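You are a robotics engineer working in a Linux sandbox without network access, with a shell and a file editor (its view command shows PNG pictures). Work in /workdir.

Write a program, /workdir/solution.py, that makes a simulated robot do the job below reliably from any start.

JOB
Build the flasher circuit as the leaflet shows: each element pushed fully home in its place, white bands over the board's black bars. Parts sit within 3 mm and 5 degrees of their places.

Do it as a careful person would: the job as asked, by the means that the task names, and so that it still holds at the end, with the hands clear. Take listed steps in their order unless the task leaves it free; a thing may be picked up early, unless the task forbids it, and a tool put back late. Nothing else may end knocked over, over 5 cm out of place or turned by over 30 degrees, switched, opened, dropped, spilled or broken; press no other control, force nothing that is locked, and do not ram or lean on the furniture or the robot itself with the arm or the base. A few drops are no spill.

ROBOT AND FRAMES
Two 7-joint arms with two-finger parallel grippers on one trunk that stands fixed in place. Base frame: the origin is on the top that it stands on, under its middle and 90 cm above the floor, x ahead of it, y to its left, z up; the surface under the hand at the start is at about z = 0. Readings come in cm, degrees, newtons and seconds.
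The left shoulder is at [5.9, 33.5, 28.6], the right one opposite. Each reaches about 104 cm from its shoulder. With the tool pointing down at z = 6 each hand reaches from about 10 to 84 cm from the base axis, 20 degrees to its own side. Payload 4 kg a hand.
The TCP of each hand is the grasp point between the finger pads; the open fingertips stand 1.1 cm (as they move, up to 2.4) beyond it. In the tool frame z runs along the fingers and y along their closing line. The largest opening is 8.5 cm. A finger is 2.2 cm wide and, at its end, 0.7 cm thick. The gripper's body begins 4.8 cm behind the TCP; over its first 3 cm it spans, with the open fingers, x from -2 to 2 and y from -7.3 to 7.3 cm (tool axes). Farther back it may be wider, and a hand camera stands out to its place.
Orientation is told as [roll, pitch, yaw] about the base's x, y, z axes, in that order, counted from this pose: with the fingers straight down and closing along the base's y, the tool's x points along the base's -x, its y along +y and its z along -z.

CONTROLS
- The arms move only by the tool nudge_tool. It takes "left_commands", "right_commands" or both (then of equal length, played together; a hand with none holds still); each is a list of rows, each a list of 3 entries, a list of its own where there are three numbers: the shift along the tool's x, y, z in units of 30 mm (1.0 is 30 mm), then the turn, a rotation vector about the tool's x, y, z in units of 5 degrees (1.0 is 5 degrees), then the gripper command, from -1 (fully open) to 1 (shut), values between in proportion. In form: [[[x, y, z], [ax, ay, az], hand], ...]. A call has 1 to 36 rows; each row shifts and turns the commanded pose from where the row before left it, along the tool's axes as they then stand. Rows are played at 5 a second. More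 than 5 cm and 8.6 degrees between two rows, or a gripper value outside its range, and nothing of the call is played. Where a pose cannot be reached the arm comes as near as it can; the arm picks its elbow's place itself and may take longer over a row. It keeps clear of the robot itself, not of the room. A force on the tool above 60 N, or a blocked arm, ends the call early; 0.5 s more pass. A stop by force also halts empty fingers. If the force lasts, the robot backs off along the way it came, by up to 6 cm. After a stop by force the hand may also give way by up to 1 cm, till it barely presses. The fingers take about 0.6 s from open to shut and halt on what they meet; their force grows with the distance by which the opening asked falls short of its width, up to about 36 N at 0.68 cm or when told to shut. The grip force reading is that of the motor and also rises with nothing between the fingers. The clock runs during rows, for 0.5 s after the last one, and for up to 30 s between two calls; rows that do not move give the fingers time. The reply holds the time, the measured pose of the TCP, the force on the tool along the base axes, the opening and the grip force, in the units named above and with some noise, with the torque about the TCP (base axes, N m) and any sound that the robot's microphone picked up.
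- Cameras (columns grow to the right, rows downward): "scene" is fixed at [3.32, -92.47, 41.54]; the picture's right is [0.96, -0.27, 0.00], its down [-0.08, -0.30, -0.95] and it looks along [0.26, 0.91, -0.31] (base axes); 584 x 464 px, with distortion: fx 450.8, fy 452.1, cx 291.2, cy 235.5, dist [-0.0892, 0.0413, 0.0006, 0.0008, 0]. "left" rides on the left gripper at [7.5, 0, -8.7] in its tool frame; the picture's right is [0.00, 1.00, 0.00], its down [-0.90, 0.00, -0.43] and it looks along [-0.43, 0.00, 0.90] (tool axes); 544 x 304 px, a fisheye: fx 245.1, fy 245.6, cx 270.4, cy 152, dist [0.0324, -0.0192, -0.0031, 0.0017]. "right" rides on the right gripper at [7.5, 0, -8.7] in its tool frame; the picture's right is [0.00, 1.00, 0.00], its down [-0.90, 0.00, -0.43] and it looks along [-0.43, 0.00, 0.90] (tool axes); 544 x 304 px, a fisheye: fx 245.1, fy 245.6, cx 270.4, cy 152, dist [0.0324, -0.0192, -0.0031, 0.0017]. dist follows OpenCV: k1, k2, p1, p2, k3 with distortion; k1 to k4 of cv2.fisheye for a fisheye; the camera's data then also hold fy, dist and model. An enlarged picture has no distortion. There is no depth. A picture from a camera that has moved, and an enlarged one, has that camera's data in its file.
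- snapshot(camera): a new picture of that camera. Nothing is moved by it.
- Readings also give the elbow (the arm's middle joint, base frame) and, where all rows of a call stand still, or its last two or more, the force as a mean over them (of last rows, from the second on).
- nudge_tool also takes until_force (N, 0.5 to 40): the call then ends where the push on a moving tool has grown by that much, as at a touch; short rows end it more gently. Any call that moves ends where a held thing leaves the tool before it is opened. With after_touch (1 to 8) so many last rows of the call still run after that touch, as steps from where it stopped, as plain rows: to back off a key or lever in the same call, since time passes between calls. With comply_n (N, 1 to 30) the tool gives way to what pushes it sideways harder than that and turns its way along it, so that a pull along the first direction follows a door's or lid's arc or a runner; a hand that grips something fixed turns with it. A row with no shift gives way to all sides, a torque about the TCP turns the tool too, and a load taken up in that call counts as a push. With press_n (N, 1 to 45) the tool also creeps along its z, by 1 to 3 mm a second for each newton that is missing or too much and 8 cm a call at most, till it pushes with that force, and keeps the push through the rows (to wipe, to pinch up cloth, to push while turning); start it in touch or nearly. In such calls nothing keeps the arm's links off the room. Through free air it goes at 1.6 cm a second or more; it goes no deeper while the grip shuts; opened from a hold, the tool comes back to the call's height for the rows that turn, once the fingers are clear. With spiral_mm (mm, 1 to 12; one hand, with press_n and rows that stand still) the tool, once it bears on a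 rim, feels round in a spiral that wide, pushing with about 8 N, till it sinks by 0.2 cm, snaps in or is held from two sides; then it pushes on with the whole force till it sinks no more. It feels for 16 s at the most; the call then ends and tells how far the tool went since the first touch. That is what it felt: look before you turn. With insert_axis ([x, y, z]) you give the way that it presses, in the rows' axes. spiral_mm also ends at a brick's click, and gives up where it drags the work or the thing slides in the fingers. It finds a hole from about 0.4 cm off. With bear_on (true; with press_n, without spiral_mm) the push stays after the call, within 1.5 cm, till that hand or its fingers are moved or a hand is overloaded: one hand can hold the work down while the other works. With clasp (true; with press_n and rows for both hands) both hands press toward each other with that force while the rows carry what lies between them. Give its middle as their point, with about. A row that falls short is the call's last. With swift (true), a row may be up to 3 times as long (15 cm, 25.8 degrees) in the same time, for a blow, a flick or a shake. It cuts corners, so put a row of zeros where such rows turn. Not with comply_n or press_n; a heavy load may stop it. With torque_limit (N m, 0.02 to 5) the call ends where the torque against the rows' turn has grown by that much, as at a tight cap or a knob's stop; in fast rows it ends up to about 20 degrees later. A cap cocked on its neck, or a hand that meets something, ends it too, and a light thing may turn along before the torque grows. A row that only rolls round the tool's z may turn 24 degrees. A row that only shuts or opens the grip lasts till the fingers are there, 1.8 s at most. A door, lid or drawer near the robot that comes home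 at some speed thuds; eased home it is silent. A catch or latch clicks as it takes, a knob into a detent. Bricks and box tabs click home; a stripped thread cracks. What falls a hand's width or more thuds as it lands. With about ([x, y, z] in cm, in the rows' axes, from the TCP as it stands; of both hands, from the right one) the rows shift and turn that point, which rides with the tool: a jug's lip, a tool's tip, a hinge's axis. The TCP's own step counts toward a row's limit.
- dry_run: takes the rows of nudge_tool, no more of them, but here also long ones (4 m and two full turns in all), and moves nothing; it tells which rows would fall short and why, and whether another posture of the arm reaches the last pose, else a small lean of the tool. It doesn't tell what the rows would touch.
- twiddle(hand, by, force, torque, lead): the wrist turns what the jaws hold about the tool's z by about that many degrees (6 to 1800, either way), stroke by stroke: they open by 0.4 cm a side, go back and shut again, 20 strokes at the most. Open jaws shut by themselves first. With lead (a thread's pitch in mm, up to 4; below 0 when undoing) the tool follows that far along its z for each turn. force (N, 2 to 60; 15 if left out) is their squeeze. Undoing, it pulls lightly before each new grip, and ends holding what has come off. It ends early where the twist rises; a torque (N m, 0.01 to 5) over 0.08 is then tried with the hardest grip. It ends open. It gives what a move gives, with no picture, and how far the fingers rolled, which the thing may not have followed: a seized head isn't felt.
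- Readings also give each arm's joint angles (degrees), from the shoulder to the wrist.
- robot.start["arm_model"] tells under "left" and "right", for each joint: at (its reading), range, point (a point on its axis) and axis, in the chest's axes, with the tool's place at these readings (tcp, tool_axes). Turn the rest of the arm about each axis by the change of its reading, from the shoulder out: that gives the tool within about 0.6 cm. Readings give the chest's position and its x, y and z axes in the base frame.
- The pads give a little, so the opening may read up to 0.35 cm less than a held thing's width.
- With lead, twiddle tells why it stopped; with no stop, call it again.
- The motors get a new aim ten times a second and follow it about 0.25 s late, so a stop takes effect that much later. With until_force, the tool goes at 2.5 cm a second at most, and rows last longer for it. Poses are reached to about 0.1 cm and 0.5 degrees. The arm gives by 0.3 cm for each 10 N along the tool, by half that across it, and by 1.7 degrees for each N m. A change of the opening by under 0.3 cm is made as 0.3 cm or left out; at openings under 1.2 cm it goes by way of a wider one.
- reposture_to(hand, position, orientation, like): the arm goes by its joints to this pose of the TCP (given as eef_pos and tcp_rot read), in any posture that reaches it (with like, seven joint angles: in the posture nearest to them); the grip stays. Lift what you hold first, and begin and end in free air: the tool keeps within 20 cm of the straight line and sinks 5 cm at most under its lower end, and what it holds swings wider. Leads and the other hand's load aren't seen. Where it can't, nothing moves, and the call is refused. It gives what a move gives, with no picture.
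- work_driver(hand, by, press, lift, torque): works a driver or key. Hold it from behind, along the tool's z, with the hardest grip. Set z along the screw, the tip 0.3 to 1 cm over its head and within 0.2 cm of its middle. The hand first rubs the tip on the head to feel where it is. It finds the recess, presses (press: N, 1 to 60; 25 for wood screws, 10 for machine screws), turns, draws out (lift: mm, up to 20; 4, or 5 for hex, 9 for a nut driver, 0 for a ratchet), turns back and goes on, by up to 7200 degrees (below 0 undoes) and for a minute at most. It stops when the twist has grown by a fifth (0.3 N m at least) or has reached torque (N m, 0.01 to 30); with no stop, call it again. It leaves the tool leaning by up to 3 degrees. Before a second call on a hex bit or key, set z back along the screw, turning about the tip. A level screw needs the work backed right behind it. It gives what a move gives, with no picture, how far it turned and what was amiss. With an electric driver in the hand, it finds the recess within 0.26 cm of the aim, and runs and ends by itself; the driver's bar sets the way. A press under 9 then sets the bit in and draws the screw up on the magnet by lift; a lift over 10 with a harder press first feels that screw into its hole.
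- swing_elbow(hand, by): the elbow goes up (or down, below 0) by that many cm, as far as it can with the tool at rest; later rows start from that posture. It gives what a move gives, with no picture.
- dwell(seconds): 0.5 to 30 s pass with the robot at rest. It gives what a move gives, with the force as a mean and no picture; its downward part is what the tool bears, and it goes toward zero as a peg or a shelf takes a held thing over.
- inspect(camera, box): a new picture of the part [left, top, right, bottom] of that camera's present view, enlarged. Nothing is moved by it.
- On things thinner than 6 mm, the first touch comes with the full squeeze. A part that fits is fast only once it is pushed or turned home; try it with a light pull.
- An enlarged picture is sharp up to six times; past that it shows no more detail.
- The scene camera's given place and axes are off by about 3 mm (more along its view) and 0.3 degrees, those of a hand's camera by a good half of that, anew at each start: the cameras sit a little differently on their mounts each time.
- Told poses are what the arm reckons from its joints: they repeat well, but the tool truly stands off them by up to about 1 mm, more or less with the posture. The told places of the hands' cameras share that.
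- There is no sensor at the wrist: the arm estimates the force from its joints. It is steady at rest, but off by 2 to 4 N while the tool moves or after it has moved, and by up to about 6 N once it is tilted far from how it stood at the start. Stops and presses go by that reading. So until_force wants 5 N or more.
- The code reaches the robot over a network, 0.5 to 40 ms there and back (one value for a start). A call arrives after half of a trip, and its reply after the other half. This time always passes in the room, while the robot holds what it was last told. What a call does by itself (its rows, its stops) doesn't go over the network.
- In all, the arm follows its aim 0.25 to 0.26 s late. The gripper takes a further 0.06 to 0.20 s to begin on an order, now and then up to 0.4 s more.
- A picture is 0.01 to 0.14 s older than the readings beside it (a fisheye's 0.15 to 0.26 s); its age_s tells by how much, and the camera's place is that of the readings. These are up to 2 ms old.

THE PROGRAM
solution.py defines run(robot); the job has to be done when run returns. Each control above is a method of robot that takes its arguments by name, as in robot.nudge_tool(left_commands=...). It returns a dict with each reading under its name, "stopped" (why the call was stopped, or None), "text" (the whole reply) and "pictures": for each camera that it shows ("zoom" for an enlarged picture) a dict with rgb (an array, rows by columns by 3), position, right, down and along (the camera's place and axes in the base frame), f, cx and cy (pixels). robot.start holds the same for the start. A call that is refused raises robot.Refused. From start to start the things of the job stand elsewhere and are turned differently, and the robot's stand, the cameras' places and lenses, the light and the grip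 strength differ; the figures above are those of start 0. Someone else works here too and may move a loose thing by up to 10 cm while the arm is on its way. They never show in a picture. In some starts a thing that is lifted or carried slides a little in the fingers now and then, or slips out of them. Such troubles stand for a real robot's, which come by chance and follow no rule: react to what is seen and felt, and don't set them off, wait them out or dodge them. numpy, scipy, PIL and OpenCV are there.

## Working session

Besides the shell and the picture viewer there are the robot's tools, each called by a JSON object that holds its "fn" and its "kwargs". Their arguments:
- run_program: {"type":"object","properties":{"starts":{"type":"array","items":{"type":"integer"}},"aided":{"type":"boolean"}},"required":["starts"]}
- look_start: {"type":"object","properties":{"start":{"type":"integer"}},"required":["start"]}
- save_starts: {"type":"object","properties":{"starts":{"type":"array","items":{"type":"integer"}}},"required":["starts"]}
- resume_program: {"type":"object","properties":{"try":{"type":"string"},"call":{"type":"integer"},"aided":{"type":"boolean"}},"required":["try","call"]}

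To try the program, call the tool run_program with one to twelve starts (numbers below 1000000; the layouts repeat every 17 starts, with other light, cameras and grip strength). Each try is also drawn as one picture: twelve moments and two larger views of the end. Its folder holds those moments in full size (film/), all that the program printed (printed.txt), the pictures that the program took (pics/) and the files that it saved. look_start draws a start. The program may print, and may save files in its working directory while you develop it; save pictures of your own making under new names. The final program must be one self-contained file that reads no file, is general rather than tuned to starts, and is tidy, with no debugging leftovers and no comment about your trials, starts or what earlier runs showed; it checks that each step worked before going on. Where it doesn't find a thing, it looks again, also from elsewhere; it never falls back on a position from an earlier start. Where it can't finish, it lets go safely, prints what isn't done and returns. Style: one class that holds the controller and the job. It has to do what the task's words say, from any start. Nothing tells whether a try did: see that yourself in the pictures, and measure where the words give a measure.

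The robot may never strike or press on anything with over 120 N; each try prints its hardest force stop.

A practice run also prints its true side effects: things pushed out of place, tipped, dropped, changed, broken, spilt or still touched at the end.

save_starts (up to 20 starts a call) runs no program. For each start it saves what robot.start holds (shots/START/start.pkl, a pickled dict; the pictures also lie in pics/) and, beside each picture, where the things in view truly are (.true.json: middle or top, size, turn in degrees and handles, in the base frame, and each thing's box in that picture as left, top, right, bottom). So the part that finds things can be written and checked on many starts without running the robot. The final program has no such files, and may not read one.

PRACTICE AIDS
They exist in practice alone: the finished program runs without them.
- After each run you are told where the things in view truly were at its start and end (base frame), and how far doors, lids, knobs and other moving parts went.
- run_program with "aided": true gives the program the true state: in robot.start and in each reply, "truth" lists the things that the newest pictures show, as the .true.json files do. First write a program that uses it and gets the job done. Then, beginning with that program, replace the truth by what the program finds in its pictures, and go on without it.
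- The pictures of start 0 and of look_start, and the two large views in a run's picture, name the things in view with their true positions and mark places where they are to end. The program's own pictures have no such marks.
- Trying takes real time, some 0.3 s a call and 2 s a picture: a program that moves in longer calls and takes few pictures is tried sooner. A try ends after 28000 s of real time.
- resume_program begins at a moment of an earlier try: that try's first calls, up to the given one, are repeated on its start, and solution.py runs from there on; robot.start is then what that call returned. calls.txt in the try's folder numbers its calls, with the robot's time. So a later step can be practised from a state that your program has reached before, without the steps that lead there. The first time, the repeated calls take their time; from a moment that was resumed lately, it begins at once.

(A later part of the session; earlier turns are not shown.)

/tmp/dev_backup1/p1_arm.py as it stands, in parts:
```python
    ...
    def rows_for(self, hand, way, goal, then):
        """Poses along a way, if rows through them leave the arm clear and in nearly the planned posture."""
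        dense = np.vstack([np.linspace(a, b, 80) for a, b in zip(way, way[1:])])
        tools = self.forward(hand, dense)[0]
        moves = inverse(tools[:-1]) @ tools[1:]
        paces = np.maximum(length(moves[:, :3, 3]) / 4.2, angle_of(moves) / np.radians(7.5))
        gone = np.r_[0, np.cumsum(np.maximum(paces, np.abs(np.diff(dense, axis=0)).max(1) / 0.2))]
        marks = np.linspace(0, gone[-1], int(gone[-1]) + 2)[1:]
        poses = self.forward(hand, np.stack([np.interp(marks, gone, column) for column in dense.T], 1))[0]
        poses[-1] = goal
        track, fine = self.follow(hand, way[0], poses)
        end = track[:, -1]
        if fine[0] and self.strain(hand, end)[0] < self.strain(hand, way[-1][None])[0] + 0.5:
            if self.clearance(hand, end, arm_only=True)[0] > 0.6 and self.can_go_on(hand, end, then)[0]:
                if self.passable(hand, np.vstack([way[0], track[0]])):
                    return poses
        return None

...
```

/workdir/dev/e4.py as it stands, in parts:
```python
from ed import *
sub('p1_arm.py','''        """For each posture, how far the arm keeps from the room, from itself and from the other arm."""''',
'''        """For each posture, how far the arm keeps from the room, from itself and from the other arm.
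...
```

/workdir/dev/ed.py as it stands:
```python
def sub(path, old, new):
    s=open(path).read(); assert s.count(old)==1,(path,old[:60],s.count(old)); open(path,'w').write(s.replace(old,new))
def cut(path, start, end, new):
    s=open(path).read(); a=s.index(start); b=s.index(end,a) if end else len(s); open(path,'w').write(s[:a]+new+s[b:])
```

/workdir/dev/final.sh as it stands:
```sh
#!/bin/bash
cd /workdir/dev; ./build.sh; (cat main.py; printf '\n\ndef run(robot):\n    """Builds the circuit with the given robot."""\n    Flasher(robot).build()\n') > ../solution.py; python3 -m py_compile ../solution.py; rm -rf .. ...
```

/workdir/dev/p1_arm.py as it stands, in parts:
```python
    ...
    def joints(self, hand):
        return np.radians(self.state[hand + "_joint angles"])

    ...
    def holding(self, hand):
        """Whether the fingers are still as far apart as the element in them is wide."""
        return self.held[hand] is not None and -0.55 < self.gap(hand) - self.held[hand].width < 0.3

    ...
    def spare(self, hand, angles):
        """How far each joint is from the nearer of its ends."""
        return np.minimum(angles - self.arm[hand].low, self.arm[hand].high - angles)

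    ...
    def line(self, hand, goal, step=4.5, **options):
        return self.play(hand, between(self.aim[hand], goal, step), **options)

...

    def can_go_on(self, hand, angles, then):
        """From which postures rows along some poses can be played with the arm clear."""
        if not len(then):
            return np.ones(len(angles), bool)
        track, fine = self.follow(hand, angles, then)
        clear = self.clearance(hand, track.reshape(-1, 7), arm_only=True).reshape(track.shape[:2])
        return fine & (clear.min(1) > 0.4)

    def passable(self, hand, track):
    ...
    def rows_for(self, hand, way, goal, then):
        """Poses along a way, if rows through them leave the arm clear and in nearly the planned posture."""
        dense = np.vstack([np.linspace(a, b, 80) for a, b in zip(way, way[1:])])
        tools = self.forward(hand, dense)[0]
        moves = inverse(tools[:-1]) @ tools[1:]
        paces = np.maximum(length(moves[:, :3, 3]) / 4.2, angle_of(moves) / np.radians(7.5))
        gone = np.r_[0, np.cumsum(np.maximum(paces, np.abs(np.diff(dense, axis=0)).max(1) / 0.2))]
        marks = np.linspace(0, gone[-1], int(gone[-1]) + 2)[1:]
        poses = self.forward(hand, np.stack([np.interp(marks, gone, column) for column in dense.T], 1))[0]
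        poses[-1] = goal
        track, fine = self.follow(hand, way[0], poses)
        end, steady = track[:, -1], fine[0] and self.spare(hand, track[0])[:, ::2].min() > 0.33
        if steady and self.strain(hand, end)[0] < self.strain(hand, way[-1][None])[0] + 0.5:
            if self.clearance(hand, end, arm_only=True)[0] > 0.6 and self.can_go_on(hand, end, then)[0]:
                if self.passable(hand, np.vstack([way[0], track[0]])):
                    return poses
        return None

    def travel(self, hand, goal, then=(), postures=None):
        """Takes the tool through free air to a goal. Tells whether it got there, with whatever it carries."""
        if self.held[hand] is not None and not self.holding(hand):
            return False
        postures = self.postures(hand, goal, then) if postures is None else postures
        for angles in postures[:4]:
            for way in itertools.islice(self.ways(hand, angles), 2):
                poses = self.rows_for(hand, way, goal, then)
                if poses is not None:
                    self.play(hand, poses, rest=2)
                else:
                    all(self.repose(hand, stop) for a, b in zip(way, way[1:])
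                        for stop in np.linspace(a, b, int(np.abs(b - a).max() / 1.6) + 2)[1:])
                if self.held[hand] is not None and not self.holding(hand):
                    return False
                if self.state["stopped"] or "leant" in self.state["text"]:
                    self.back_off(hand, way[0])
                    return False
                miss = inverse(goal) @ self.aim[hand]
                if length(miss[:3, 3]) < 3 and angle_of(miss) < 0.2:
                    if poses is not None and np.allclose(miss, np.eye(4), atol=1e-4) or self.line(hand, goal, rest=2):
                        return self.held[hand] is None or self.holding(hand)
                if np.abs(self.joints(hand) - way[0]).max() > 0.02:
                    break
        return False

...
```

```bash
cd /workdir/dev && python3 - <<'EOF'
from ed import *
sub('p1_arm.py', '''    def can_go_on(self, hand, angles, then):
        """From which postures rows along some poses can be played with the arm clear."""''', '''    def can_go_on(self, hand, angles, then, margin=0.4):
        """From which postures rows along some poses can be played with the arm clear."""''')
sub('p1_arm.py', '''        return fine & (clear.min(1) > 0.4)
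''', '''        return fine & (clear.min(1) > margin)
''')
sub('p1_arm.py', '''        """Poses along a way, if rows through them leave the arm clear and in nearly the planned posture."""
''', '''        """Poses along a way, if rows through them leave the arm clear and in nearly the planned posture.

        Where a joint comes near its end or the wrist is stretched straight, that posture can't be foretold.
        """
''')
sub('p1_arm.py', '''        end, steady = track[:, -1], fine[0] and self.spare(hand, track[0])[:, ::2].min() > 0.33
''', '''        end = track[:, -1]
        steady = fine[0] and self.spare(hand, track[0])[:, ::2].min() > 0.33 and np.abs(track[0, :, 5]).min() > 0.15
''')
sub('p1_arm.py', '''                    if poses is not None and np.allclose(miss, np.eye(4), atol=1e-4) or self.line(hand, goal, rest=2):
                        return self.held[hand] is None or self.holding(hand)
''', '''                    if poses is not None and np.allclose(miss, np.eye(4), atol=1e-4) or self.line(hand, goal, rest=2):
                        if self.can_go_on(hand, self.joints(hand), then, -0.3)[0]:
                            return self.held[hand] is None or self.holding(hand)
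''')
EOF
./final.sh; awk 'length>120' ../solution.py; python3 /tmp/unused.py ../solution.py; python3 -m pyflakes ../solution.py 2>&1 | head; wc -l ../solution.py; tail -12 ../solution.py; cat p5_scene.py
```

```text
unused def run
unused def __init__
no doc __init__ 22
no doc misfit 7
attrs never read []
python3.13: No module named pyflakes
2040 ../solution.py
        self.attempt(self.clear_hands)
        for place in self.places:
            if place.part is None:
                print("Not done: the %s at (%.1f, %.1f) on the board." % (place.kind, *place.frame[:2, 3]))
        for hand in HANDS:
            if self.holding(hand):
                print("The %s hand found no safe place to put down the %s." % (hand, self.held[hand].kind))


def run(robot):
    """Builds the circuit with the given robot."""
    Flasher(robot).build()

    # ---- what stands on the table ----

    def from_above(self, views, points, read):
        """The mean of what the views show at points of the room, and whether any of them sees each."""
        total, count = np.zeros((2,) + points.shape[:-1], np.float32)
        for view in views:
            small, shown = self.labelled(view), self.in_sight(view, points)
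            total[shown] += sample(np.float32(read(small)), self.project(small, points[shown]))
            count += shown
        return total / np.maximum(count, 1), count > 0

    def find_fixtures(self, views):
        """Finds the racks, the other kit's tray, the leaflets and the walls."""
        step, floor = 0.5, self.board @ shift(z=-BOARD[2])
        xs, ys = np.arange(-30, 30, step), np.arange(-56, 62, step)
        grid = carry(floor, np.stack(np.meshgrid(xs, ys, [0.0], indexing="ij"), -1)[:, :, 0])
        wood, _ = self.from_above(views, grid + 1.5 * UP, lambda small: small.labels == NAMES.index("wood"))
        table, _ = self.from_above(views, grid, lambda small: small.labels == NAMES.index("table"))
        bright, seen = self.from_above(views, grid, lambda small: small.tones[..., 2])

        self.slabs, fixtures = [], []
        for kind in ("tray", "rack", "rack"):
            half, options = HALF[kind], []
            for spin in np.radians(np.arange(-40, 41, 5)):
                window = np.mgrid[-18:18.1:step, -18:18.1:step].transpose(1, 2, 0) @ turn(z=spin)[:2, :2]
                beyond = (np.abs(window) - half[:2]).max(-1)
                inner, outer = np.abs(beyond + 1) < 1, np.abs(beyond - 1) < 1
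                kernel = inner / inner.sum() - outer / outer.sum()
                match = cv2.filter2D(wood, -1, kernel, borderType=cv2.BORDER_CONSTANT)
                row, column = np.unravel_index(match.argmax(), match.shape)
                options.append((floor @ shift(xs[row], ys[column], half[2]) @ turn(z=spin), match.max()))
            pose, merit = best_of(options)
            if merit > 0.5:
                patches = self.patches(views, kind, pose[:3, 3], [self.board_box()], detail=10.0, most=8)
                pose = self.polish(patches, kind, pose, (0.3, 0.3, 0, 0, 0, 0.03), count=50)[0]
                wood[distance_to([(pose, half)], grid) < 1] = 0
                self.slabs.append((pose, half))
                if kind == "tray":
                    fixtures += [block(pose, (-13.2, -6.6, 0), (13.2, 4.4, 5.2)),
                                 block(pose, (-14, -60, 0), (14, -1.5, 14))]

        rise = np.clip(np.roll(bright, -1, 0) - np.roll(bright, 1, 0), -0.1, 0.25) * seen * np.roll(seen, -1, 0)
        row = np.where(xs > BOARD[0] / 2 + 2, rise[:, np.abs(ys) < BOARD[1] / 2].mean(1), -1).argmax()
        edge = np.pad((rise[row - 1:row + 2].max(0) - 0.12) * seen[row], int(LEAFLET[1] / step))
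        for _ in range(2):
            match = ndimage.uniform_filter1d(edge, int(LEAFLET[1] / step), mode="constant")
            middle = ys[0] - LEAFLET[1] + step * match.argmax()
            if match.max() > 0.01:
                frame = floor @ shift(xs[row] - step / 2, middle) @ turn(y=LEAFLET_LEAN)
                fixtures.append(block(frame, (0, -LEAFLET[1] / 2 - 0.7, 0), (12, LEAFLET[1] / 2 + 0.7, LEAFLET[2])))
                edge[np.abs(np.arange(len(edge)) - match.argmax()) * step < LEAFLET[1] / 2 + 3] = -0.1
        self.fixtures = self.slabs + fixtures + [block(floor, (xs[row] + LEAFLET[0], -199, 0), (199, 199, 199))]

        bare = (np.median(table[np.abs(xs) < 15], 0) > 0.6) | (ys < 42)
        self.wall = max(46.0, grid[len(xs) // 2, np.argmin(np.r_[bare[:-1], False]), 1] - 1.0)

    def bodies(self):
        return [(part.pose, HALF[part.kind]) for part in self.parts]

    def supports(self):
        """The boxes on top of which an element may lie."""
        return self.slabs + [self.board_box()] + [(part.pose, HALF[part.kind]) for part in self.parts if part.seated]

    def tall_things(self):
        return [box for box in self.room() if box[0][2, 3] + box[1][2] > 3]

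    def blobs(self, view):
        """Where a view shows patches of an element's colour and about its size: kinds and middles."""
        small, found = self.labelled(view), []
        for kind in KINDS:
            mask = (small.labels == NAMES.index(kind)).astype(np.uint8)
            for part in self.parts:
                if part.seated and part.kind == kind:
                    self.blot(small, mask, carry(part.pose, corners_of(HALF[kind] + 0.15)))
            density = small.f / length(view.eye - self.ground(small, small.middle, 1.5))
            brush = np.ones((max(2, int(0.4 * density)),) * 2, np.uint8)
            mask = cv2.morphologyEx(cv2.morphologyEx(mask, cv2.MORPH_CLOSE, brush), cv2.MORPH_OPEN, brush)
            for contour in cv2.findContours(mask, cv2.RETR_EXTERNAL, cv2.CHAIN_APPROX_SIMPLE)[0]:
                outline = self.ground(small, cv2.convexHull(contour)[:, 0].astype(float), 1.7)[:, :2].astype(np.float32)
                area = cv2.contourArea(outline) / HALF[kind].prod() ** (2 / 3)
                if 1.4 < area < 16:
                    point = np.r_[cv2.minAreaRect(outline)[0], 1.7]
                    sight = point + np.outer(np.arange(0, 6, 0.25), (view.eye - point) / (view.eye[2] - point[2]))
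                    clear = distance_to(self.supports(), sight - 1.6 * UP) > 0
                    point = sight[len(clear) - np.argmin(np.r_[clear[::-1], False]) if clear[-1] else 0]
                    if point[0] > 0 and not hidden_by(self.tall_things(), view.eye, point[None])[0]:
                        found.append(Record(kind=kind, point=point, eye=view.eye))
        return found

    def identify(self, kind, views, point, known=None):
        """The element that the views show near a point, of a given kind or of one that is easily taken for it."""
        found, seated = [], [(part.pose, HALF[part.kind]) for part in self.parts if part.seated]
        for name in [kind] + [rival for family in LOOK_ALIKE if kind in family for rival in family if rival != kind]:
            wanted = any(place.kind == name and place.part is None for place in self.places)
            part = self.fit(name, views, point, known) if wanted and all(merit < 0.88 for _, merit in found) else None
            if part is not None and distance_to(seated, carry(part.pose, corners_of(HALF[name] - 0.5))).min() > 0:
                found.append((part, part.merit + 0.03 * (name == kind)))
        return best_of(found)[0] if found else None

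    def recognise(self, views, near=None, within=99.0):
        """Renews the list of loose elements, for all of the table or within a distance of a point."""
        def concerned(point):
            return near is None or length((point - near)[:2]) < within

        def renewed(part):
            point = part.pose[None, :3, 3]
            return not part.seated and concerned(point[0]) and any(self.in_sight(view, point, 30)[0] for view in views)

        self.parts = [part for part in self.parts if not renewed(part)]
        blobs = [blob for view in views for blob in self.blobs(view) if concerned(blob.point)]
        points, kinds = np.reshape([blob.point for blob in blobs], (-1, 3)), np.array([blob.kind for blob in blobs])
        together = (length(points[:, None] - points) < 1.7) & (kinds[:, None] == kinds)
        open_ones = (distance_to(self.bodies(), points) > 0.4) & (distance_to(self.tall_things(), points) > 0.3)
        found = []
        while open_ones.any():
            group = together[((together & open_ones).sum(1) * open_ones).argmax()] & open_ones
            open_ones &= ~group
            part = self.identify(str(kinds[group][0]), views, np.median(points[group], 0))
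            if part is not None and part.merit > 0.48 and distance_to(self.tall_things(), part.pose[:3, 3]) > 0.6:
                found.append(part)
                if part.merit > 0.7:
                    open_ones &= distance_to([(part.pose, HALF[part.kind])], points) > 0.5
        for part in sorted(found, key=lambda part: -part.merit):
            point = part.pose[:3, 3]
            if self.missing(part.kind):
                credible = part.merit > 0.62 or all(length(point - phantom) > 2.5 for phantom in self.phantoms)
            else:
                credible = part.merit > 0.7 and bool(self.loose(part.kind))
            if credible and distance_to(self.bodies(), point[None])[0] > 0.4:
                self.parts.append(part)

    def missing(self, kind):
        """Whether fewer elements of a kind are known than the circuit has."""
        known = self.parts + [part for part in self.held.values() if part is not None]
        return sum(part.kind == kind for part in known) < sum(place.kind == kind for place in self.places)

    # ---- looking round ----

    def spot(self, ahead, left, height=0.0):
        """A point told by the board's axes and its height over the table."""
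        return carry(self.board, np.array([[ahead, left, height - BOARD[2]]]))[0]

    def heading(self):
        return np.arctan2(self.board[1, 0], self.board[0, 0])

    def scan(self, hand, height=42.0):
        """Pictures of all of the table on a hand's side."""
        views, side = [], SIDE[hand]
        for ahead, aside in ((-14, 4), (-10, 28), (14, 28), (14, 4)):
            eye = self.spot(ahead, side * aside, height)
            eye[1] = min(eye[1], self.wall - 11)
            for reach in (-12, 10):
                target = self.spot(ahead + reach, side * aside + 4 * (side * aside > 10))
                views += self.look(hand, eye, target, WIDE_BOXES, headings=self.heading() + np.array([0, np.pi]))
        self.park(hand)
        return views

    def read_bars(self, views):
        """Turns the frame of each banded element's place so that its x points to the black bar."""
        bar = np.array(list(itertools.product((BAR - 0.1, BAR + 0.1), (-0.6, -0.4, 0.4, 0.6), (0,))))
        for place in self.places:
            points = carry(self.board @ place.frame, np.vstack([bar, -bar]))
            seen = [sample(self.grey(view), self.project(view, points)).reshape(2, -1).mean(1)
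                    for view in views if self.in_sight(view, points).all()]
            if place.kind in BANDED and np.median([np.log(ahead / behind) for ahead, behind in seen] or [0]) > 0:
                place.frame = place.frame @ turn(z=np.pi)

    def survey(self):
        """Finds the board, calibrates the cameras on it, and finds everything on the table."""
        for hand in HANDS[::-1]:
            self.park(OTHER[hand])
            views = [self.find_board(hand)]
            if views[0] is not None:
                break
        else:
            return False
        for hand in HANDS[::-1]:
            self.park(OTHER[hand])
            for quarter, (ahead, aside) in enumerate(((-2, 3), (0, 2), (2, 3))):
                eye, target = self.spot(ahead, SIDE[hand] * aside, 22), self.spot(0, SIDE[hand] * 3, BOARD[2])
                heading = self.heading() + np.pi - quarter * np.pi / 2
                views += self.look(hand, eye, target, radius=9, headings=[heading])
            views += self.scan(hand)
        self.calibrate(views)
        self.balance(views)
        self.read_bars(views)
        self.find_fixtures(views)
        self.recognise(views)
        return True

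    def look_round(self, point, height, radius, count=3):
        """Pictures of a point from several sides, by the hand that is nearer to it or else by the other."""
        views = []
        for hand in sorted(HANDS, key=lambda hand: -SIDE[hand] * point[1]):
            self.park(OTHER[hand])
            for angle in self.random.uniform(0, 2 * np.pi) + np.arange(5) * 2.4:
                eye = np.r_[point[:2], 0] + height * np.array([0.3 * np.cos(angle), 0.3 * np.sin(angle), 1])
                eye[:2] = np.clip(eye[:2], (13, -99), (99, self.wall - 8))
                views += self.look(hand, eye, point, radius=radius)
                if len(views) == count:
                    return views
        return views

    def search(self, point, within=14.0):
        """Looks round a point and renews what is known to lie there."""
        point = np.r_[point[:2], 1.0]
        self.recognise(self.look_round(point, 19.0 + within, within + 2), point, within)

    def look_over(self):
        """Looks over the whole table anew."""
        views, height = [], self.random.uniform(36, 44)
        for hand in HANDS:
            self.park(OTHER[hand])
            views += self.scan(hand, height)
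        if len(views) > 20:
            self.find_fixtures(views)
        self.recognise(views)
```

{"fn": "run_program", "kwargs": {"starts": [340008,340009,340012,340013,340014,340015,340000,340002,340004,340006,340010,340016], "aided": false}}

```text
start 340008: the program ran to its end; ended at 1271 s after 772 calls; force stops 0; side effects: none; picture: runs/034_start340008/film.png
truly, at the start (base frame, cm): plug-in transistor middle [39.1, 50.3, 2.0], turned 166.0 degrees; plug-in transistor middle [43.6, -17.1, 1.9], turned -14.0 degrees; plug-in capacitor middle [48.4, 11.5, 0.9], turned -7.0 degrees; plug-in capacitor middle [58.6, -19.0, 0.9], turned 142.0 degrees; yellow resistor middle [54.9, 47.2, 0.9], turned -100.0 degrees; yellow resistor middle [48.9, -0.9, 0.9], turned 92.0 degrees; blue resistor middle [53.3, 40.5, 0.9], turned -33.0 degrees; blue resistor middle [11.9, -3.2, 0.9], turned -102.0 degrees; red lamp module middle [49.1, 22.3, 0.9], turned -94.0 degrees; green lamp module middle [34.5, -16.8, 0.9], turned -97.0 degrees; bridging plug middle [14.1, 11.0, 0.9], turned -159.0 degrees; bridging plug middle [11.7, -11.2, 0.9], turned 134.0 degrees; bridging plug middle [21.7, 34.3, 0.9], turned -82.0 degrees; plug-in fuse middle [15.5, 36.8, 0.9], turned -17.0 degrees; plug-in diode middle [39.3, -7.1, 2.5], turned 0.0 degrees; plug-in switch middle [32.7, 50.0, 0.9], turned 78.0 degrees
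truly, at the end (base frame, cm): plug-in transistor middle [29.7, 21.5, 3.0], turned -90.0 degrees; plug-in transistor middle [29.7, 1.3, 3.0], turned -90.0 degrees; plug-in capacitor middle [33.9, 4.4, 3.0], turned 90.0 degrees; plug-in capacitor middle [33.9, 16.4, 3.0], turned -90.0 degrees; yellow resistor middle [36.7, 20.5, 3.0], turned 180.0 degrees; yellow resistor middle [36.7, 0.3, 3.0], turned 180.0 degrees; blue resistor middle [41.1, 12.6, 3.0], turned 180.0 degrees; blue resistor middle [41.1, 8.2, 3.0], turned 0.0 degrees; red lamp module middle [41.1, 20.5, 3.3], turned 180.0 degrees; green lamp module middle [41.1, 0.3, 3.3], turned 180.0 degrees; bridging plug middle [30.5, 8.2, 2.7], turned 0.0 degrees; bridging plug middle [25.9, 24.3, 2.7], turned 90.0 degrees; bridging plug middle [30.5, 12.6, 2.7], turned 0.0 degrees; plug-in fuse middle [32.3, 26.7, 3.0], turned 180.0 degrees; plug-in diode middle [36.7, 26.7, 3.0], turned 0.0 degrees; plug-in switch middle [41.1, 26.7, 3.0], turned 180.0 degrees

start 340009: the program ran to its end; ended at 1248 s after 745 calls; force stops 0; side effects: none; picture: runs/034_start340009/film.png
truly, at the start (base frame, cm): plug-in transistor middle [51.5, 12.3, 1.8], turned 89.0 degrees; plug-in transistor middle [54.4, -33.3, 2.0], turned 96.0 degrees; plug-in capacitor middle [14.3, 3.9, 0.9], turned 66.0 degrees; plug-in capacitor middle [49.6, -20.2, 0.9], turned 62.0 degrees; yellow resistor middle [40.2, 30.0, 0.9], turned 33.0 degrees; yellow resistor middle [16.2, -10.9, 0.9], turned -83.0 degrees; blue resistor middle [21.0, 7.8, 0.9], turned -63.0 degrees; blue resistor middle [41.8, -37.0, 0.9], turned -166.0 degrees; red lamp module middle [56.7, 25.3, 0.9], turned 173.0 degrees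; green lamp module middle [18.0, -36.6, 0.9], turned 32.0 degrees; bridging plug middle [17.3, -27.4, 0.9], turned -61.0 degrees; bridging plug middle [15.1, -17.8, 0.9], turned -116.0 degrees; bridging plug middle [14.3, 24.1, 0.9], turned -144.0 degrees; plug-in fuse middle [18.2, -5.1, 0.9], turned -101.0 degrees; plug-in diode middle [49.1, -10.2, 0.9], turned 146.0 degrees; plug-in switch middle [27.7, 31.2, 0.9], turned 108.0 degrees
truly, at the end (base frame, cm): plug-in transistor middle [29.7, -18.7, 3.0], turned -90.0 degrees; plug-in transistor middle [29.7, 1.5, 3.0], turned -90.0 degrees; plug-in capacitor middle [33.9, -15.6, 3.0], turned 90.0 degrees; plug-in capacitor middle [33.9, -3.6, 3.0], turned -90.0 degrees; yellow resistor middle [36.7, -19.7, 3.0], turned 0.0 degrees; yellow resistor middle [36.7, 0.5, 3.0], turned 180.0 degrees; blue resistor middle [41.1, -11.8, 3.0], turned 0.0 degrees; blue resistor middle [41.1, -7.4, 3.0], turned 0.0 degrees; red lamp module middle [41.1, 0.5, 3.3], turned 180.0 degrees; green lamp module middle [41.1, -19.7, 3.3], turned 180.0 degrees; bridging plug middle [25.9, 4.3, 2.7], turned 90.0 degrees; bridging plug middle [30.5, -11.8, 2.7], turned 180.0 degrees; bridging plug middle [30.5, -7.4, 2.7], turned 0.0 degrees; plug-in fuse middle [32.3, 6.7, 3.0], turned 180.0 degrees; plug-in diode middle [36.7, 6.7, 3.0], turned 0.0 degrees; plug-in switch middle [41.1, 6.7, 3.0], turned 0.0 degrees

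start 340012: the program ran to its end; ended at 1303 s after 783 calls; force stops 0; side effects: none; picture: runs/034_start340012/film.png
truly, at the start (base frame, cm): plug-in transistor middle [47.1, 42.8, 2.3], turned 48.0 degrees; plug-in transistor middle [47.8, -13.5, 2.5], turned -1.0 degrees; plug-in capacitor middle [57.6, 42.9, 0.9], turned 179.0 degrees; plug-in capacitor middle [53.2, -12.6, 0.9], turned 47.0 degrees; yellow resistor middle [26.6, 45.8, 0.9], turned -31.0 degrees; yellow resistor middle [49.6, 6.7, 0.9], turned -118.0 degrees; blue resistor middle [7.1, 19.0, 0.9], turned 92.0 degrees; blue resistor middle [18.1, 20.8, 0.9], turned 2.0 degrees; red lamp module middle [37.6, 45.6, 0.9], turned -137.0 degrees; green lamp module middle [10.1, -10.3, 0.9], turned -152.0 degrees; bridging plug middle [16.5, -7.7, 0.9], turned 101.0 degrees; bridging plug middle [41.6, -13.4, 2.2], turned -1.0 degrees; bridging plug middle [49.7, 15.5, 0.9], turned 103.0 degrees; plug-in fuse middle [15.3, 41.8, 0.9], turned -87.0 degrees; plug-in diode middle [48.9, -0.5, 0.9], turned 61.0 degrees; plug-in switch middle [31.6, 44.3, 0.9], turned 33.0 degrees
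truly, at the end (base frame, cm): plug-in transistor middle [29.7, 1.3, 3.0], turned -90.0 degrees; plug-in transistor middle [29.7, 21.5, 3.0], turned -90.0 degrees; plug-in capacitor middle [33.9, 16.4, 3.0], turned -90.0 degrees; plug-in capacitor middle [33.9, 4.4, 3.0], turned 90.0 degrees; yellow resistor middle [36.7, 20.5, 3.0], turned 180.0 degrees; yellow resistor middle [36.7, 0.3, 3.0], turned 0.0 degrees; blue resistor middle [41.1, 12.6, 3.0], turned 0.0 degrees; blue resistor middle [41.1, 8.2, 3.0], turned 0.0 degrees; red lamp module middle [41.1, 20.5, 3.3], turned 180.0 degrees; green lamp module middle [41.1, 0.3, 3.3], turned 180.0 degrees; bridging plug middle [25.9, 24.3, 2.7], turned 90.0 degrees; bridging plug middle [30.5, 12.6, 2.7], turned 0.0 degrees; bridging plug middle [30.5, 8.2, 2.7], turned 180.0 degrees; plug-in fuse middle [32.3, 26.7, 3.0], turned 180.0 degrees; plug-in diode middle [36.7, 26.7, 3.0], turned 0.0 degrees; plug-in switch middle [41.1, 26.7, 3.0], turned 180.0 degrees
The left hand missed the yellow resistor and tries again.

start 340013: the program ran to its end; ended at 1450 s after 828 calls; force stops 0; side effects: none; picture: runs/034_start340013/film.png
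truly, at the start (base frame, cm): plug-in transistor middle [23.3, 32.3, 2.0], turned -56.0 degrees; plug-in transistor middle [13.6, -19.0, 1.8], turned 38.0 degrees; plug-in capacitor middle [11.8, 24.6, 0.9], turned 71.0 degrees; plug-in capacitor middle [22.9, -31.9, 0.9], turned -9.0 degrees; yellow resistor middle [7.8, 14.9, 0.9], turned -74.0 degrees; yellow resistor middle [45.4, -4.8, 0.9], turned 101.0 degrees; blue resistor middle [11.8, 2.0, 0.9], turned -13.0 degrees; blue resistor middle [47.3, -25.5, 0.9], turned -2.0 degrees; red lamp module middle [12.0, -7.7, 0.9], turned 3.0 degrees; green lamp module middle [54.5, -30.0, 0.9], turned 152.0 degrees; bridging plug middle [45.0, -13.5, 0.9], turned 101.0 degrees; bridging plug middle [31.8, -31.3, 0.9], turned 70.0 degrees; bridging plug middle [42.7, 32.9, 0.9], turned -32.0 degrees; plug-in fuse middle [14.6, 8.8, 0.9], turned 107.0 degrees; plug-in diode middle [44.2, 2.1, 0.9], turned 142.0 degrees; plug-in switch middle [44.5, 13.3, 0.9], turned -28.0 degrees
truly, at the end (base frame, cm): plug-in transistor middle [24.7, 6.5, 3.0], turned -90.0 degrees; plug-in transistor middle [24.7, -13.7, 3.0], turned -90.0 degrees; plug-in capacitor middle [28.9, -10.6, 3.0], turned 90.0 degrees; plug-in capacitor middle [28.9, 1.4, 3.0], turned -90.0 degrees; yellow resistor middle [31.7, 5.5, 3.0], turned 0.0 degrees; yellow resistor middle [31.7, -14.7, 3.0], turned 180.0 degrees; blue resistor middle [36.1, -6.8, 3.0], turned 0.0 degrees; blue resistor middle [36.1, -2.4, 3.0], turned 180.0 degrees; red lamp module middle [36.1, 5.5, 3.3], turned 180.0 degrees; green lamp module middle [36.1, -14.7, 3.3], turned 180.0 degrees; bridging plug middle [20.9, 9.3, 2.7], turned 90.0 degrees; bridging plug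 middle [25.5, -6.8, 2.7], turned 180.0 degrees; bridging plug middle [25.5, -2.4, 2.7], turned 180.0 degrees; plug-in fuse middle [27.3, 11.7, 3.0], turned 0.0 degrees; plug-in diode middle [31.7, 11.7, 3.0], turned 0.0 degrees; plug-in switch middle [36.1, 11.7, 3.0], turned 0.0 degrees

start 340014: the program ran to its end; ended at 1417 s after 847 calls; force stops 0; side effects: none; picture: runs/034_start340014/film.png
truly, at the start (base frame, cm): plug-in transistor middle [19.6, 39.7, 2.0], turned 76.0 degrees; plug-in transistor middle [49.6, 13.8, 2.0], turned 128.0 degrees; plug-in capacitor middle [34.6, 49.9, 0.9], turned 172.0 degrees; plug-in capacitor middle [10.8, 12.0, 0.9], turned -108.0 degrees; yellow resistor middle [12.3, 23.1, 0.9], turned -124.0 degrees; yellow resistor middle [55.0, -13.2, 0.9], turned -68.0 degrees; blue resistor middle [48.8, 46.5, 0.9], turned -90.0 degrees; blue resistor middle [13.5, -9.0, 0.9], turned -160.0 degrees; red lamp module middle [48.9, 21.1, 0.9], turned -126.0 degrees; green lamp module middle [49.2, -2.5, 0.9], turned 50.0 degrees; bridging plug middle [41.1, -17.2, 0.9], turned -155.0 degrees; bridging plug middle [37.7, -3.8, 1.4], turned 0.0 degrees; bridging plug middle [19.4, 8.0, 0.9], turned 145.0 degrees; plug-in fuse middle [18.9, 26.8, 0.9], turned 75.0 degrees; plug-in diode middle [48.4, 4.1, 0.9], turned -89.0 degrees; plug-in switch middle [48.8, 30.0, 0.9], turned 82.0 degrees
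truly, at the end (base frame, cm): plug-in transistor middle [29.7, 1.3, 3.0], turned -90.0 degrees; plug-in transistor middle [29.7, 21.5, 3.0], turned -90.0 degrees; plug-in capacitor middle [33.9, 16.4, 3.0], turned -90.0 degrees; plug-in capacitor middle [33.9, 4.4, 3.0], turned 90.0 degrees; yellow resistor middle [36.7, 0.3, 3.0], turned 0.0 degrees; yellow resistor middle [36.7, 20.5, 3.0], turned 180.0 degrees; blue resistor middle [41.1, 8.2, 3.0], turned 180.0 degrees; blue resistor middle [41.1, 12.6, 3.0], turned 180.0 degrees; red lamp module middle [41.1, 20.5, 3.3], turned 180.0 degrees; green lamp module middle [41.1, 0.3, 3.3], turned 180.0 degrees; bridging plug middle [30.5, 12.6, 2.7], turned 0.0 degrees; bridging plug middle [30.5, 8.2, 2.7], turned 0.0 degrees; bridging plug middle [25.9, 24.3, 2.7], turned 90.0 degrees; plug-in fuse middle [32.3, 26.7, 3.0], turned 180.0 degrees; plug-in diode middle [36.7, 26.7, 3.0], turned 0.0 degrees; plug-in switch middle [41.1, 26.7, 3.0], turned 180.0 degrees

start 340015: the program ran to its end; ended at 1268 s after 765 calls; force stops 0; side effects: none; picture: runs/034_start340015/film.png
truly, at the start (base frame, cm): plug-in transistor middle [54.5, 24.7, 2.0], turned 28.0 degrees; plug-in transistor middle [27.2, -37.1, 2.2], turned -161.0 degrees; plug-in capacitor middle [51.0, 11.6, 0.9], turned -25.0 degrees; plug-in capacitor middle [15.2, -11.6, 0.9], turned -101.0 degrees; yellow resistor middle [34.2, 24.3, 0.9], turned -101.0 degrees; yellow resistor middle [49.7, -3.9, 0.9], turned 119.0 degrees; blue resistor middle [14.6, 0.1, 0.9], turned -173.0 degrees; blue resistor middle [35.2, -36.8, 0.9], turned -21.0 degrees; red lamp module middle [28.9, 30.2, 0.9], turned 44.0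 degrees; green lamp module middle [19.4, -18.6, 0.9], turned -22.0 degrees; bridging plug middle [52.5, -31.6, 0.9], turned -87.0 degrees; bridging plug middle [50.9, -23.3, 0.9], turned -88.0 degrees; bridging plug middle [20.1, 4.4, 0.9], turned 108.0 degrees; plug-in fuse middle [16.4, 12.1, 0.9], turned -40.0 degrees; plug-in diode middle [38.2, -26.9, 2.5], turned -1.0 degrees; plug-in switch middle [42.2, 27.4, 0.9], turned -113.0 degrees
truly, at the end (base frame, cm): plug-in transistor middle [29.7, 1.5, 3.0], turned -90.0 degrees; plug-in transistor middle [29.7, -18.7, 3.0], turned -90.0 degrees; plug-in capacitor middle [33.9, -15.6, 3.0], turned 90.0 degrees; plug-in capacitor middle [33.9, -3.6, 3.0], turned -90.0 degrees; yellow resistor middle [36.7, -19.7, 3.0], turned 0.0 degrees; yellow resistor middle [36.7, 0.5, 3.0], turned 180.0 degrees; blue resistor middle [41.1, -7.4, 3.0], turned 0.0 degrees; blue resistor middle [41.1, -11.8, 3.0], turned 0.0 degrees; red lamp module middle [41.1, 0.5, 3.3], turned 180.0 degrees; green lamp module middle [41.1, -19.7, 3.3], turned 180.0 degrees; bridging plug middle [30.5, -7.4, 2.7], turned 0.0 degrees; bridging plug middle [30.5, -11.8, 2.7], turned 180.0 degrees; bridging plug middle [25.9, 4.3, 2.7], turned 90.0 degrees; plug-in fuse middle [32.3, 6.7, 3.0], turned 0.0 degrees; plug-in diode middle [36.7, 6.7, 3.0], turned 0.0 degrees; plug-in switch middle [41.1, 6.7, 3.0], turned 180.0 degrees

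start 340000: the program ran to its end; ended at 1358 s after 793 calls; force stops 0; side effects: none; picture: runs/034_start340000/film.png
truly, at the start (base frame, cm): plug-in transistor middle [42.3, 24.5, 2.0], turned -122.0 degrees; plug-in transistor middle [58.6, -33.3, 2.0], turned 161.0 degrees; plug-in capacitor middle [18.4, 28.4, 0.9], turned -51.0 degrees; plug-in capacitor middle [38.9, -36.5, 0.9], turned -82.0 degrees; yellow resistor middle [16.9, 7.2, 0.9], turned -44.0 degrees; yellow resistor middle [48.1, -37.6, 0.9], turned -136.0 degrees; blue resistor middle [54.8, 23.0, 0.9], turned 91.0 degrees; blue resistor middle [17.9, -12.7, 0.9], turned 60.0 degrees; red lamp module middle [16.4, -5.3, 0.9], turned 171.0 degrees; green lamp module middle [16.1, -21.2, 0.9], turned -131.0 degrees; bridging plug middle [24.0, -34.1, 2.2], turned 131.0 degrees; bridging plug middle [49.4, -8.0, 0.9], turned -38.0 degrees; bridging plug middle [9.6, 15.7, 0.9], turned 46.0 degrees; plug-in fuse middle [36.6, 28.3, 0.9], turned -96.0 degrees; plug-in diode middle [51.4, -26.2, 0.9], turned -79.0 degrees; plug-in switch middle [28.5, 30.7, 0.9], turned 22.0 degrees
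truly, at the end (base frame, cm): plug-in transistor middle [29.7, -18.7, 3.0], turned -90.0 degrees; plug-in transistor middle [29.7, 1.5, 3.0], turned -90.0 degrees; plug-in capacitor middle [33.9, -3.7, 3.0], turned -90.0 degrees; plug-in capacitor middle [33.9, -15.6, 3.0], turned 90.0 degrees; yellow resistor middle [36.7, 0.5, 3.0], turned 0.0 degrees; yellow resistor middle [36.7, -19.7, 3.0], turned 0.0 degrees; blue resistor middle [41.1, -11.8, 3.0], turned 180.0 degrees; blue resistor middle [41.1, -7.4, 3.0], turned 180.0 degrees; red lamp module middle [41.1, 0.5, 3.3], turned 180.0 degrees; green lamp module middle [41.1, -19.7, 3.3], turned 180.0 degrees; bridging plug middle [30.5, -7.4, 2.7], turned 180.0 degrees; bridging plug middle [30.5, -11.8, 2.7], turned 180.0 degrees; bridging plug middle [25.9, 4.3, 2.7], turned 90.0 degrees; plug-in fuse middle [32.3, 6.7, 3.0], turned 180.0 degrees; plug-in diode middle [36.7, 6.7, 3.0], turned 0.0 degrees; plug-in switch middle [41.1, 6.7, 3.0], turned 0.0 degrees
The left hand missed the green lamp and tries again.

start 340002: the program ran to its end; ended at 1329 s after 790 calls; force stops 0; side effects: none; picture: runs/034_start340002/film.png
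truly, at the start (base frame, cm): plug-in transistor middle [44.5, 27.1, 2.0], turned 15.0 degrees; plug-in transistor middle [55.1, -36.1, 2.0], turned -82.0 degrees; plug-in capacitor middle [31.4, 27.6, 0.9], turned 21.0 degrees; plug-in capacitor middle [17.0, -15.5, 0.9], turned 61.0 degrees; yellow resistor middle [49.7, 8.4, 0.9], turned -1.0 degrees; yellow resistor middle [9.1, -15.6, 0.9], turned 20.0 degrees; blue resistor middle [13.7, 27.1, 0.9], turned -121.0 degrees; blue resistor middle [18.6, -31.6, 0.9], turned 140.0 degrees; red lamp module middle [58.2, 21.2, 0.9], turned 125.0 degrees; green lamp module middle [49.1, -5.3, 0.9], turned 103.0 degrees; bridging plug middle [17.8, -2.7, 0.9], turned -32.0 degrees; bridging plug middle [48.8, -11.4, 0.9], turned 86.0 degrees; bridging plug middle [11.0, 7.6, 0.9], turned -136.0 degrees; plug-in fuse middle [20.7, 7.5, 0.9], turned 115.0 degrees; plug-in diode middle [51.4, -27.0, 0.9], turned -45.0 degrees; plug-in switch middle [37.9, 27.7, 0.9], turned 129.0 degrees
truly, at the end (base frame, cm): plug-in transistor middle [29.7, 1.5, 3.0], turned -90.0 degrees; plug-in transistor middle [29.7, -18.7, 3.0], turned -90.0 degrees; plug-in capacitor middle [33.9, -15.6, 3.0], turned 90.0 degrees; plug-in capacitor middle [33.9, -3.6, 3.0], turned -90.0 degrees; yellow resistor middle [36.7, -19.7, 3.0], turned 0.0 degrees; yellow resistor middle [36.7, 0.5, 3.0], turned 180.0 degrees; blue resistor middle [41.1, -11.8, 3.0], turned 0.0 degrees; blue resistor middle [41.1, -7.4, 3.0], turned 180.0 degrees; red lamp module middle [41.1, 0.5, 3.3], turned 180.0 degrees; green lamp module middle [41.1, -19.7, 3.3], turned 180.0 degrees; bridging plug middle [30.5, -7.4, 2.7], turned 0.0 degrees; bridging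 plug middle [30.5, -11.8, 2.7], turned 0.0 degrees; bridging plug middle [25.9, 4.3, 2.7], turned 90.0 degrees; plug-in fuse middle [32.3, 6.7, 3.0], turned 180.0 degrees; plug-in diode middle [36.7, 6.7, 3.0], turned 0.0 degrees; plug-in switch middle [41.1, 6.7, 3.0], turned 180.0 degrees

start 340004: the program ran to its end; ended at 1296 s after 762 calls; force stops 0; side effects: none; picture: runs/034_start340004/film.png
truly, at the start (base frame, cm): plug-in transistor middle [20.8, 26.3, 2.0], turned 176.0 degrees; plug-in transistor middle [59.7, -36.8, 2.0], turned -93.0 degrees; plug-in capacitor middle [35.2, 29.0, 0.9], turned -42.0 degrees; plug-in capacitor middle [18.7, -24.9, 0.9], turned -105.0 degrees; yellow resistor middle [60.3, 22.4, 0.9], turned 152.0 degrees; yellow resistor middle [31.2, -36.6, 0.9], turned 82.0 degrees; blue resistor middle [13.1, 4.9, 0.9], turned 108.0 degrees; blue resistor middle [50.1, -21.1, 0.9], turned -148.0 degrees; red lamp module middle [18.2, -11.6, 0.9], turned -74.0 degrees; green lamp module middle [5.7, -19.7, 0.9], turned -33.0 degrees; bridging plug middle [38.0, -36.6, 0.9], turned -1.0 degrees; bridging plug middle [11.3, -10.9, 0.9], turned 101.0 degrees; bridging plug middle [17.6, 12.8, 0.9], turned -17.0 degrees; plug-in fuse middle [53.1, 25.2, 0.9], turned 31.0 degrees; plug-in diode middle [21.6, -30.8, 0.9], turned -168.0 degrees; plug-in switch middle [50.3, 1.5, 0.9], turned 121.0 degrees
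truly, at the end (base frame, cm): plug-in transistor middle [29.7, -18.7, 3.0], turned -90.0 degrees; plug-in transistor middle [29.7, 1.5, 3.0], turned -90.0 degrees; plug-in capacitor middle [33.9, -15.6, 3.0], turned 90.0 degrees; plug-in capacitor middle [33.9, -3.6, 3.0], turned -90.0 degrees; yellow resistor middle [36.7, -19.7, 3.0], turned 0.0 degrees; yellow resistor middle [36.7, 0.5, 3.0], turned 0.0 degrees; blue resistor middle [41.1, -11.8, 3.0], turned 0.0 degrees; blue resistor middle [41.1, -7.4, 3.0], turned 180.0 degrees; red lamp module middle [41.1, 0.5, 3.3], turned 180.0 degrees; green lamp module middle [41.1, -19.7, 3.3], turned 180.0 degrees; bridging plug middle [30.5, -7.4, 2.7], turned 0.0 degrees; bridging plug middle [30.5, -11.8, 2.7], turned 180.0 degrees; bridging plug middle [25.9, 4.3, 2.7], turned 90.0 degrees; plug-in fuse middle [32.3, 6.7, 3.0], turned 180.0 degrees; plug-in diode middle [36.7, 6.7, 3.0], turned 0.0 degrees; plug-in switch middle [41.1, 6.7, 3.0], turned 180.0 degrees

start 340006: the program ran to its end; ended at 1401 s after 835 calls; force stops 0; side effects: none; picture: runs/034_start340006/film.png
truly, at the start (base frame, cm): plug-in transistor middle [45.0, 46.6, 2.0], turned -74.0 degrees; plug-in transistor middle [45.5, -12.3, 2.5], turned 0.0 degrees; plug-in capacitor middle [50.2, 14.0, 0.9], turned 6.0 degrees; plug-in capacitor middle [49.7, 4.7, 0.9], turned -116.0 degrees; yellow resistor middle [52.6, 38.7, 0.9], turned -170.0 degrees; yellow resistor middle [37.4, -16.6, 0.9], turned 93.0 degrees; blue resistor middle [16.9, 25.4, 0.9], turned -133.0 degrees; blue resistor middle [57.2, -16.4, 0.9], turned -102.0 degrees; red lamp module middle [17.7, 41.7, 0.9], turned -72.0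 degrees; green lamp module middle [12.7, -10.4, 0.9], turned 164.0 degrees; bridging plug middle [15.2, 0.0, 0.9], turned -76.0 degrees; bridging plug middle [19.6, 11.0, 0.9], turned 179.0 degrees; bridging plug middle [53.3, 44.9, 0.9], turned 80.0 degrees; plug-in fuse middle [34.5, 47.3, 0.9], turned -101.0 degrees; plug-in diode middle [12.0, 6.8, 0.9], turned -77.0 degrees; plug-in switch middle [49.4, 28.7, 0.9], turned 79.0 degrees
truly, at the end (base frame, cm): plug-in transistor middle [29.7, 21.5, 3.0], turned -90.0 degrees; plug-in transistor middle [29.7, 1.3, 3.0], turned -90.0 degrees; plug-in capacitor middle [33.9, 16.4, 3.0], turned -90.0 degrees; plug-in capacitor middle [33.9, 4.4, 3.0], turned 90.0 degrees; yellow resistor middle [36.7, 20.5, 3.0], turned 180.0 degrees; yellow resistor middle [36.7, 0.3, 3.0], turned 0.0 degrees; blue resistor middle [41.1, 12.6, 3.0], turned 0.0 degrees; blue resistor middle [41.1, 8.2, 3.0], turned 0.0 degrees; red lamp module middle [41.1, 20.5, 3.3], turned 180.0 degrees; green lamp module middle [41.1, 0.3, 3.3], turned 180.0 degrees; bridging plug middle [25.9, 24.3, 2.7], turned 90.0 degrees; bridging plug middle [30.5, 12.6, 2.7], turned 0.0 degrees; bridging plug middle [30.5, 8.2, 2.7], turned 180.0 degrees; plug-in fuse middle [32.3, 26.7, 3.0], turned -180.0 degrees; plug-in diode middle [36.7, 26.7, 3.0], turned 0.0 degrees; plug-in switch middle [41.1, 26.7, 3.0], turned 180.0 degrees
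The left hand missed the capacitor and tries again.
The blue resistor slipped out of the right hand and is looked for.
The diode slipped out of the right hand and is looked for.

start 340010: the program ran to its end; ended at 1083 s after 668 calls; force stops 0; side effects: none; picture: runs/034_start340010/film.png
truly, at the start (base frame, cm): plug-in transistor middle [12.0, 14.9, 2.0], turned 34.0 degrees; plug-in transistor middle [49.5, -26.9, 2.0], turned 84.0 degrees; plug-in capacitor middle [49.8, 37.8, 0.9], turned -101.0 degrees; plug-in capacitor middle [4.7, -14.5, 0.9], turned -22.0 degrees; yellow resistor middle [8.7, 23.5, 0.9], turned -115.0 degrees; yellow resistor middle [40.5, -17.1, 2.5], turned 0.0 degrees; blue resistor middle [42.0, 40.3, 0.9], turned -74.0 degrees; blue resistor middle [12.2, -14.5, 0.9], turned -71.0 degrees; red lamp module middle [14.2, -1.5, 0.9], turned -72.0 degrees; green lamp module middle [28.1, -22.3, 2.8], turned 0.0 degrees; bridging plug middle [21.9, -17.1, 2.2], turned 0.0 degrees; bridging plug middle [11.5, -22.6, 0.9], turned -72.0 degrees; bridging plug middle [9.9, 8.3, 0.9], turned -2.0 degrees; plug-in fuse middle [33.9, 37.6, 0.9], turned 76.0 degrees; plug-in diode middle [15.1, -8.3, 0.9], turned -95.0 degrees; plug-in switch middle [44.6, 9.9, 0.9], turned 65.0 degrees
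truly, at the end (base frame, cm): plug-in transistor middle [24.7, -8.7, 3.0], turned -90.0 degrees; plug-in transistor middle [24.7, 11.5, 3.0], turned -90.0 degrees; plug-in capacitor middle [28.9, -5.6, 3.0], turned 90.0 degrees; plug-in capacitor middle [28.9, 6.4, 3.0], turned -90.0 degrees; yellow resistor middle [31.7, -9.7, 3.0], turned 0.0 degrees; yellow resistor middle [31.7, 10.5, 3.0], turned 0.0 degrees; blue resistor middle [36.1, -1.8, 3.0], turned 180.0 degrees; blue resistor middle [36.1, 2.6, 3.0], turned 180.0 degrees; red lamp module middle [36.1, 10.5, 3.3], turned 180.0 degrees; green lamp module middle [36.1, -9.7, 3.3], turned 180.0 degrees; bridging plug middle [25.5, 2.6, 2.7], turned 0.0 degrees; bridging plug middle [25.5, -1.8, 2.7], turned 180.0 degrees; bridging plug middle [20.9, 14.3, 2.7], turned -90.0 degrees; plug-in fuse middle [27.3, 16.7, 3.0], turned -180.0 degrees; plug-in diode middle [31.7, 16.7, 3.0], turned 0.0 degrees; plug-in switch middle [36.1, 16.7, 3.0], turned 180.0 degrees

start 340016: the program ran to its end; ended at 1339 s after 800 calls; force stops 0; side effects: none; picture: runs/034_start340016/film.png
truly, at the start (base frame, cm): plug-in transistor middle [38.8, 27.2, 2.0], turned -85.0 degrees; plug-in transistor middle [49.6, -20.6, 2.0], turned -10.0 degrees; plug-in capacitor middle [51.1, 25.8, 0.9], turned -72.0 degrees; plug-in capacitor middle [20.5, -18.0, 0.9], turned 113.0 degrees; yellow resistor middle [44.7, 30.1, 0.9], turned -1.0 degrees; yellow resistor middle [16.8, -3.0, 0.9], turned -150.0 degrees; blue resistor middle [31.9, 33.6, 0.9], turned -45.0 degrees; blue resistor middle [15.1, -26.2, 0.9], turned 165.0 degrees; red lamp module middle [48.5, 6.5, 0.9], turned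 -129.0 degrees; green lamp module middle [54.8, -32.0, 0.9], turned -126.0 degrees; bridging plug middle [26.9, -27.1, 2.2], turned 0.0 degrees; bridging plug middle [21.7, -33.3, 0.9], turned -169.0 degrees; bridging plug middle [14.7, 15.2, 0.9], turned 12.0 degrees; plug-in fuse middle [52.2, 16.4, 0.9], turned -105.0 degrees; plug-in diode middle [39.3, -27.1, 2.5], turned 0.0 degrees; plug-in switch middle [58.9, 20.4, 0.9], turned -172.0 degrees
truly, at the end (base frame, cm): plug-in transistor middle [29.7, 1.5, 3.0], turned -90.0 degrees; plug-in transistor middle [29.7, -18.7, 3.0], turned -90.0 degrees; plug-in capacitor middle [33.9, -3.6, 3.0], turned -90.0 degrees; plug-in capacitor middle [33.9, -15.6, 3.0], turned 90.0 degrees; yellow resistor middle [36.7, -19.6, 3.0], turned 0.0 degrees; yellow resistor middle [36.7, 0.6, 3.0], turned -180.0 degrees; blue resistor middle [41.1, -7.4, 3.0], turned 0.0 degrees; blue resistor middle [41.1, -11.8, 3.0], turned 0.0 degrees; red lamp module middle [41.1, 0.6, 3.3], turned -180.0 degrees; green lamp module middle [41.1, -19.6, 3.3], turned -180.0 degrees; bridging plug middle [30.5, -7.4, 2.7], turned 0.0 degrees; bridging plug middle [30.5, -11.8, 2.7], turned -180.0 degrees; bridging plug middle [25.9, 4.3, 2.7], turned 90.0 degrees; plug-in fuse middle [32.3, 6.7, 3.0], turned -180.0 degrees; plug-in diode middle [36.7, 6.7, 3.0], turned 0.0 degrees; plug-in switch middle [41.1, 6.7, 3.0], turned 0.0 degrees
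```

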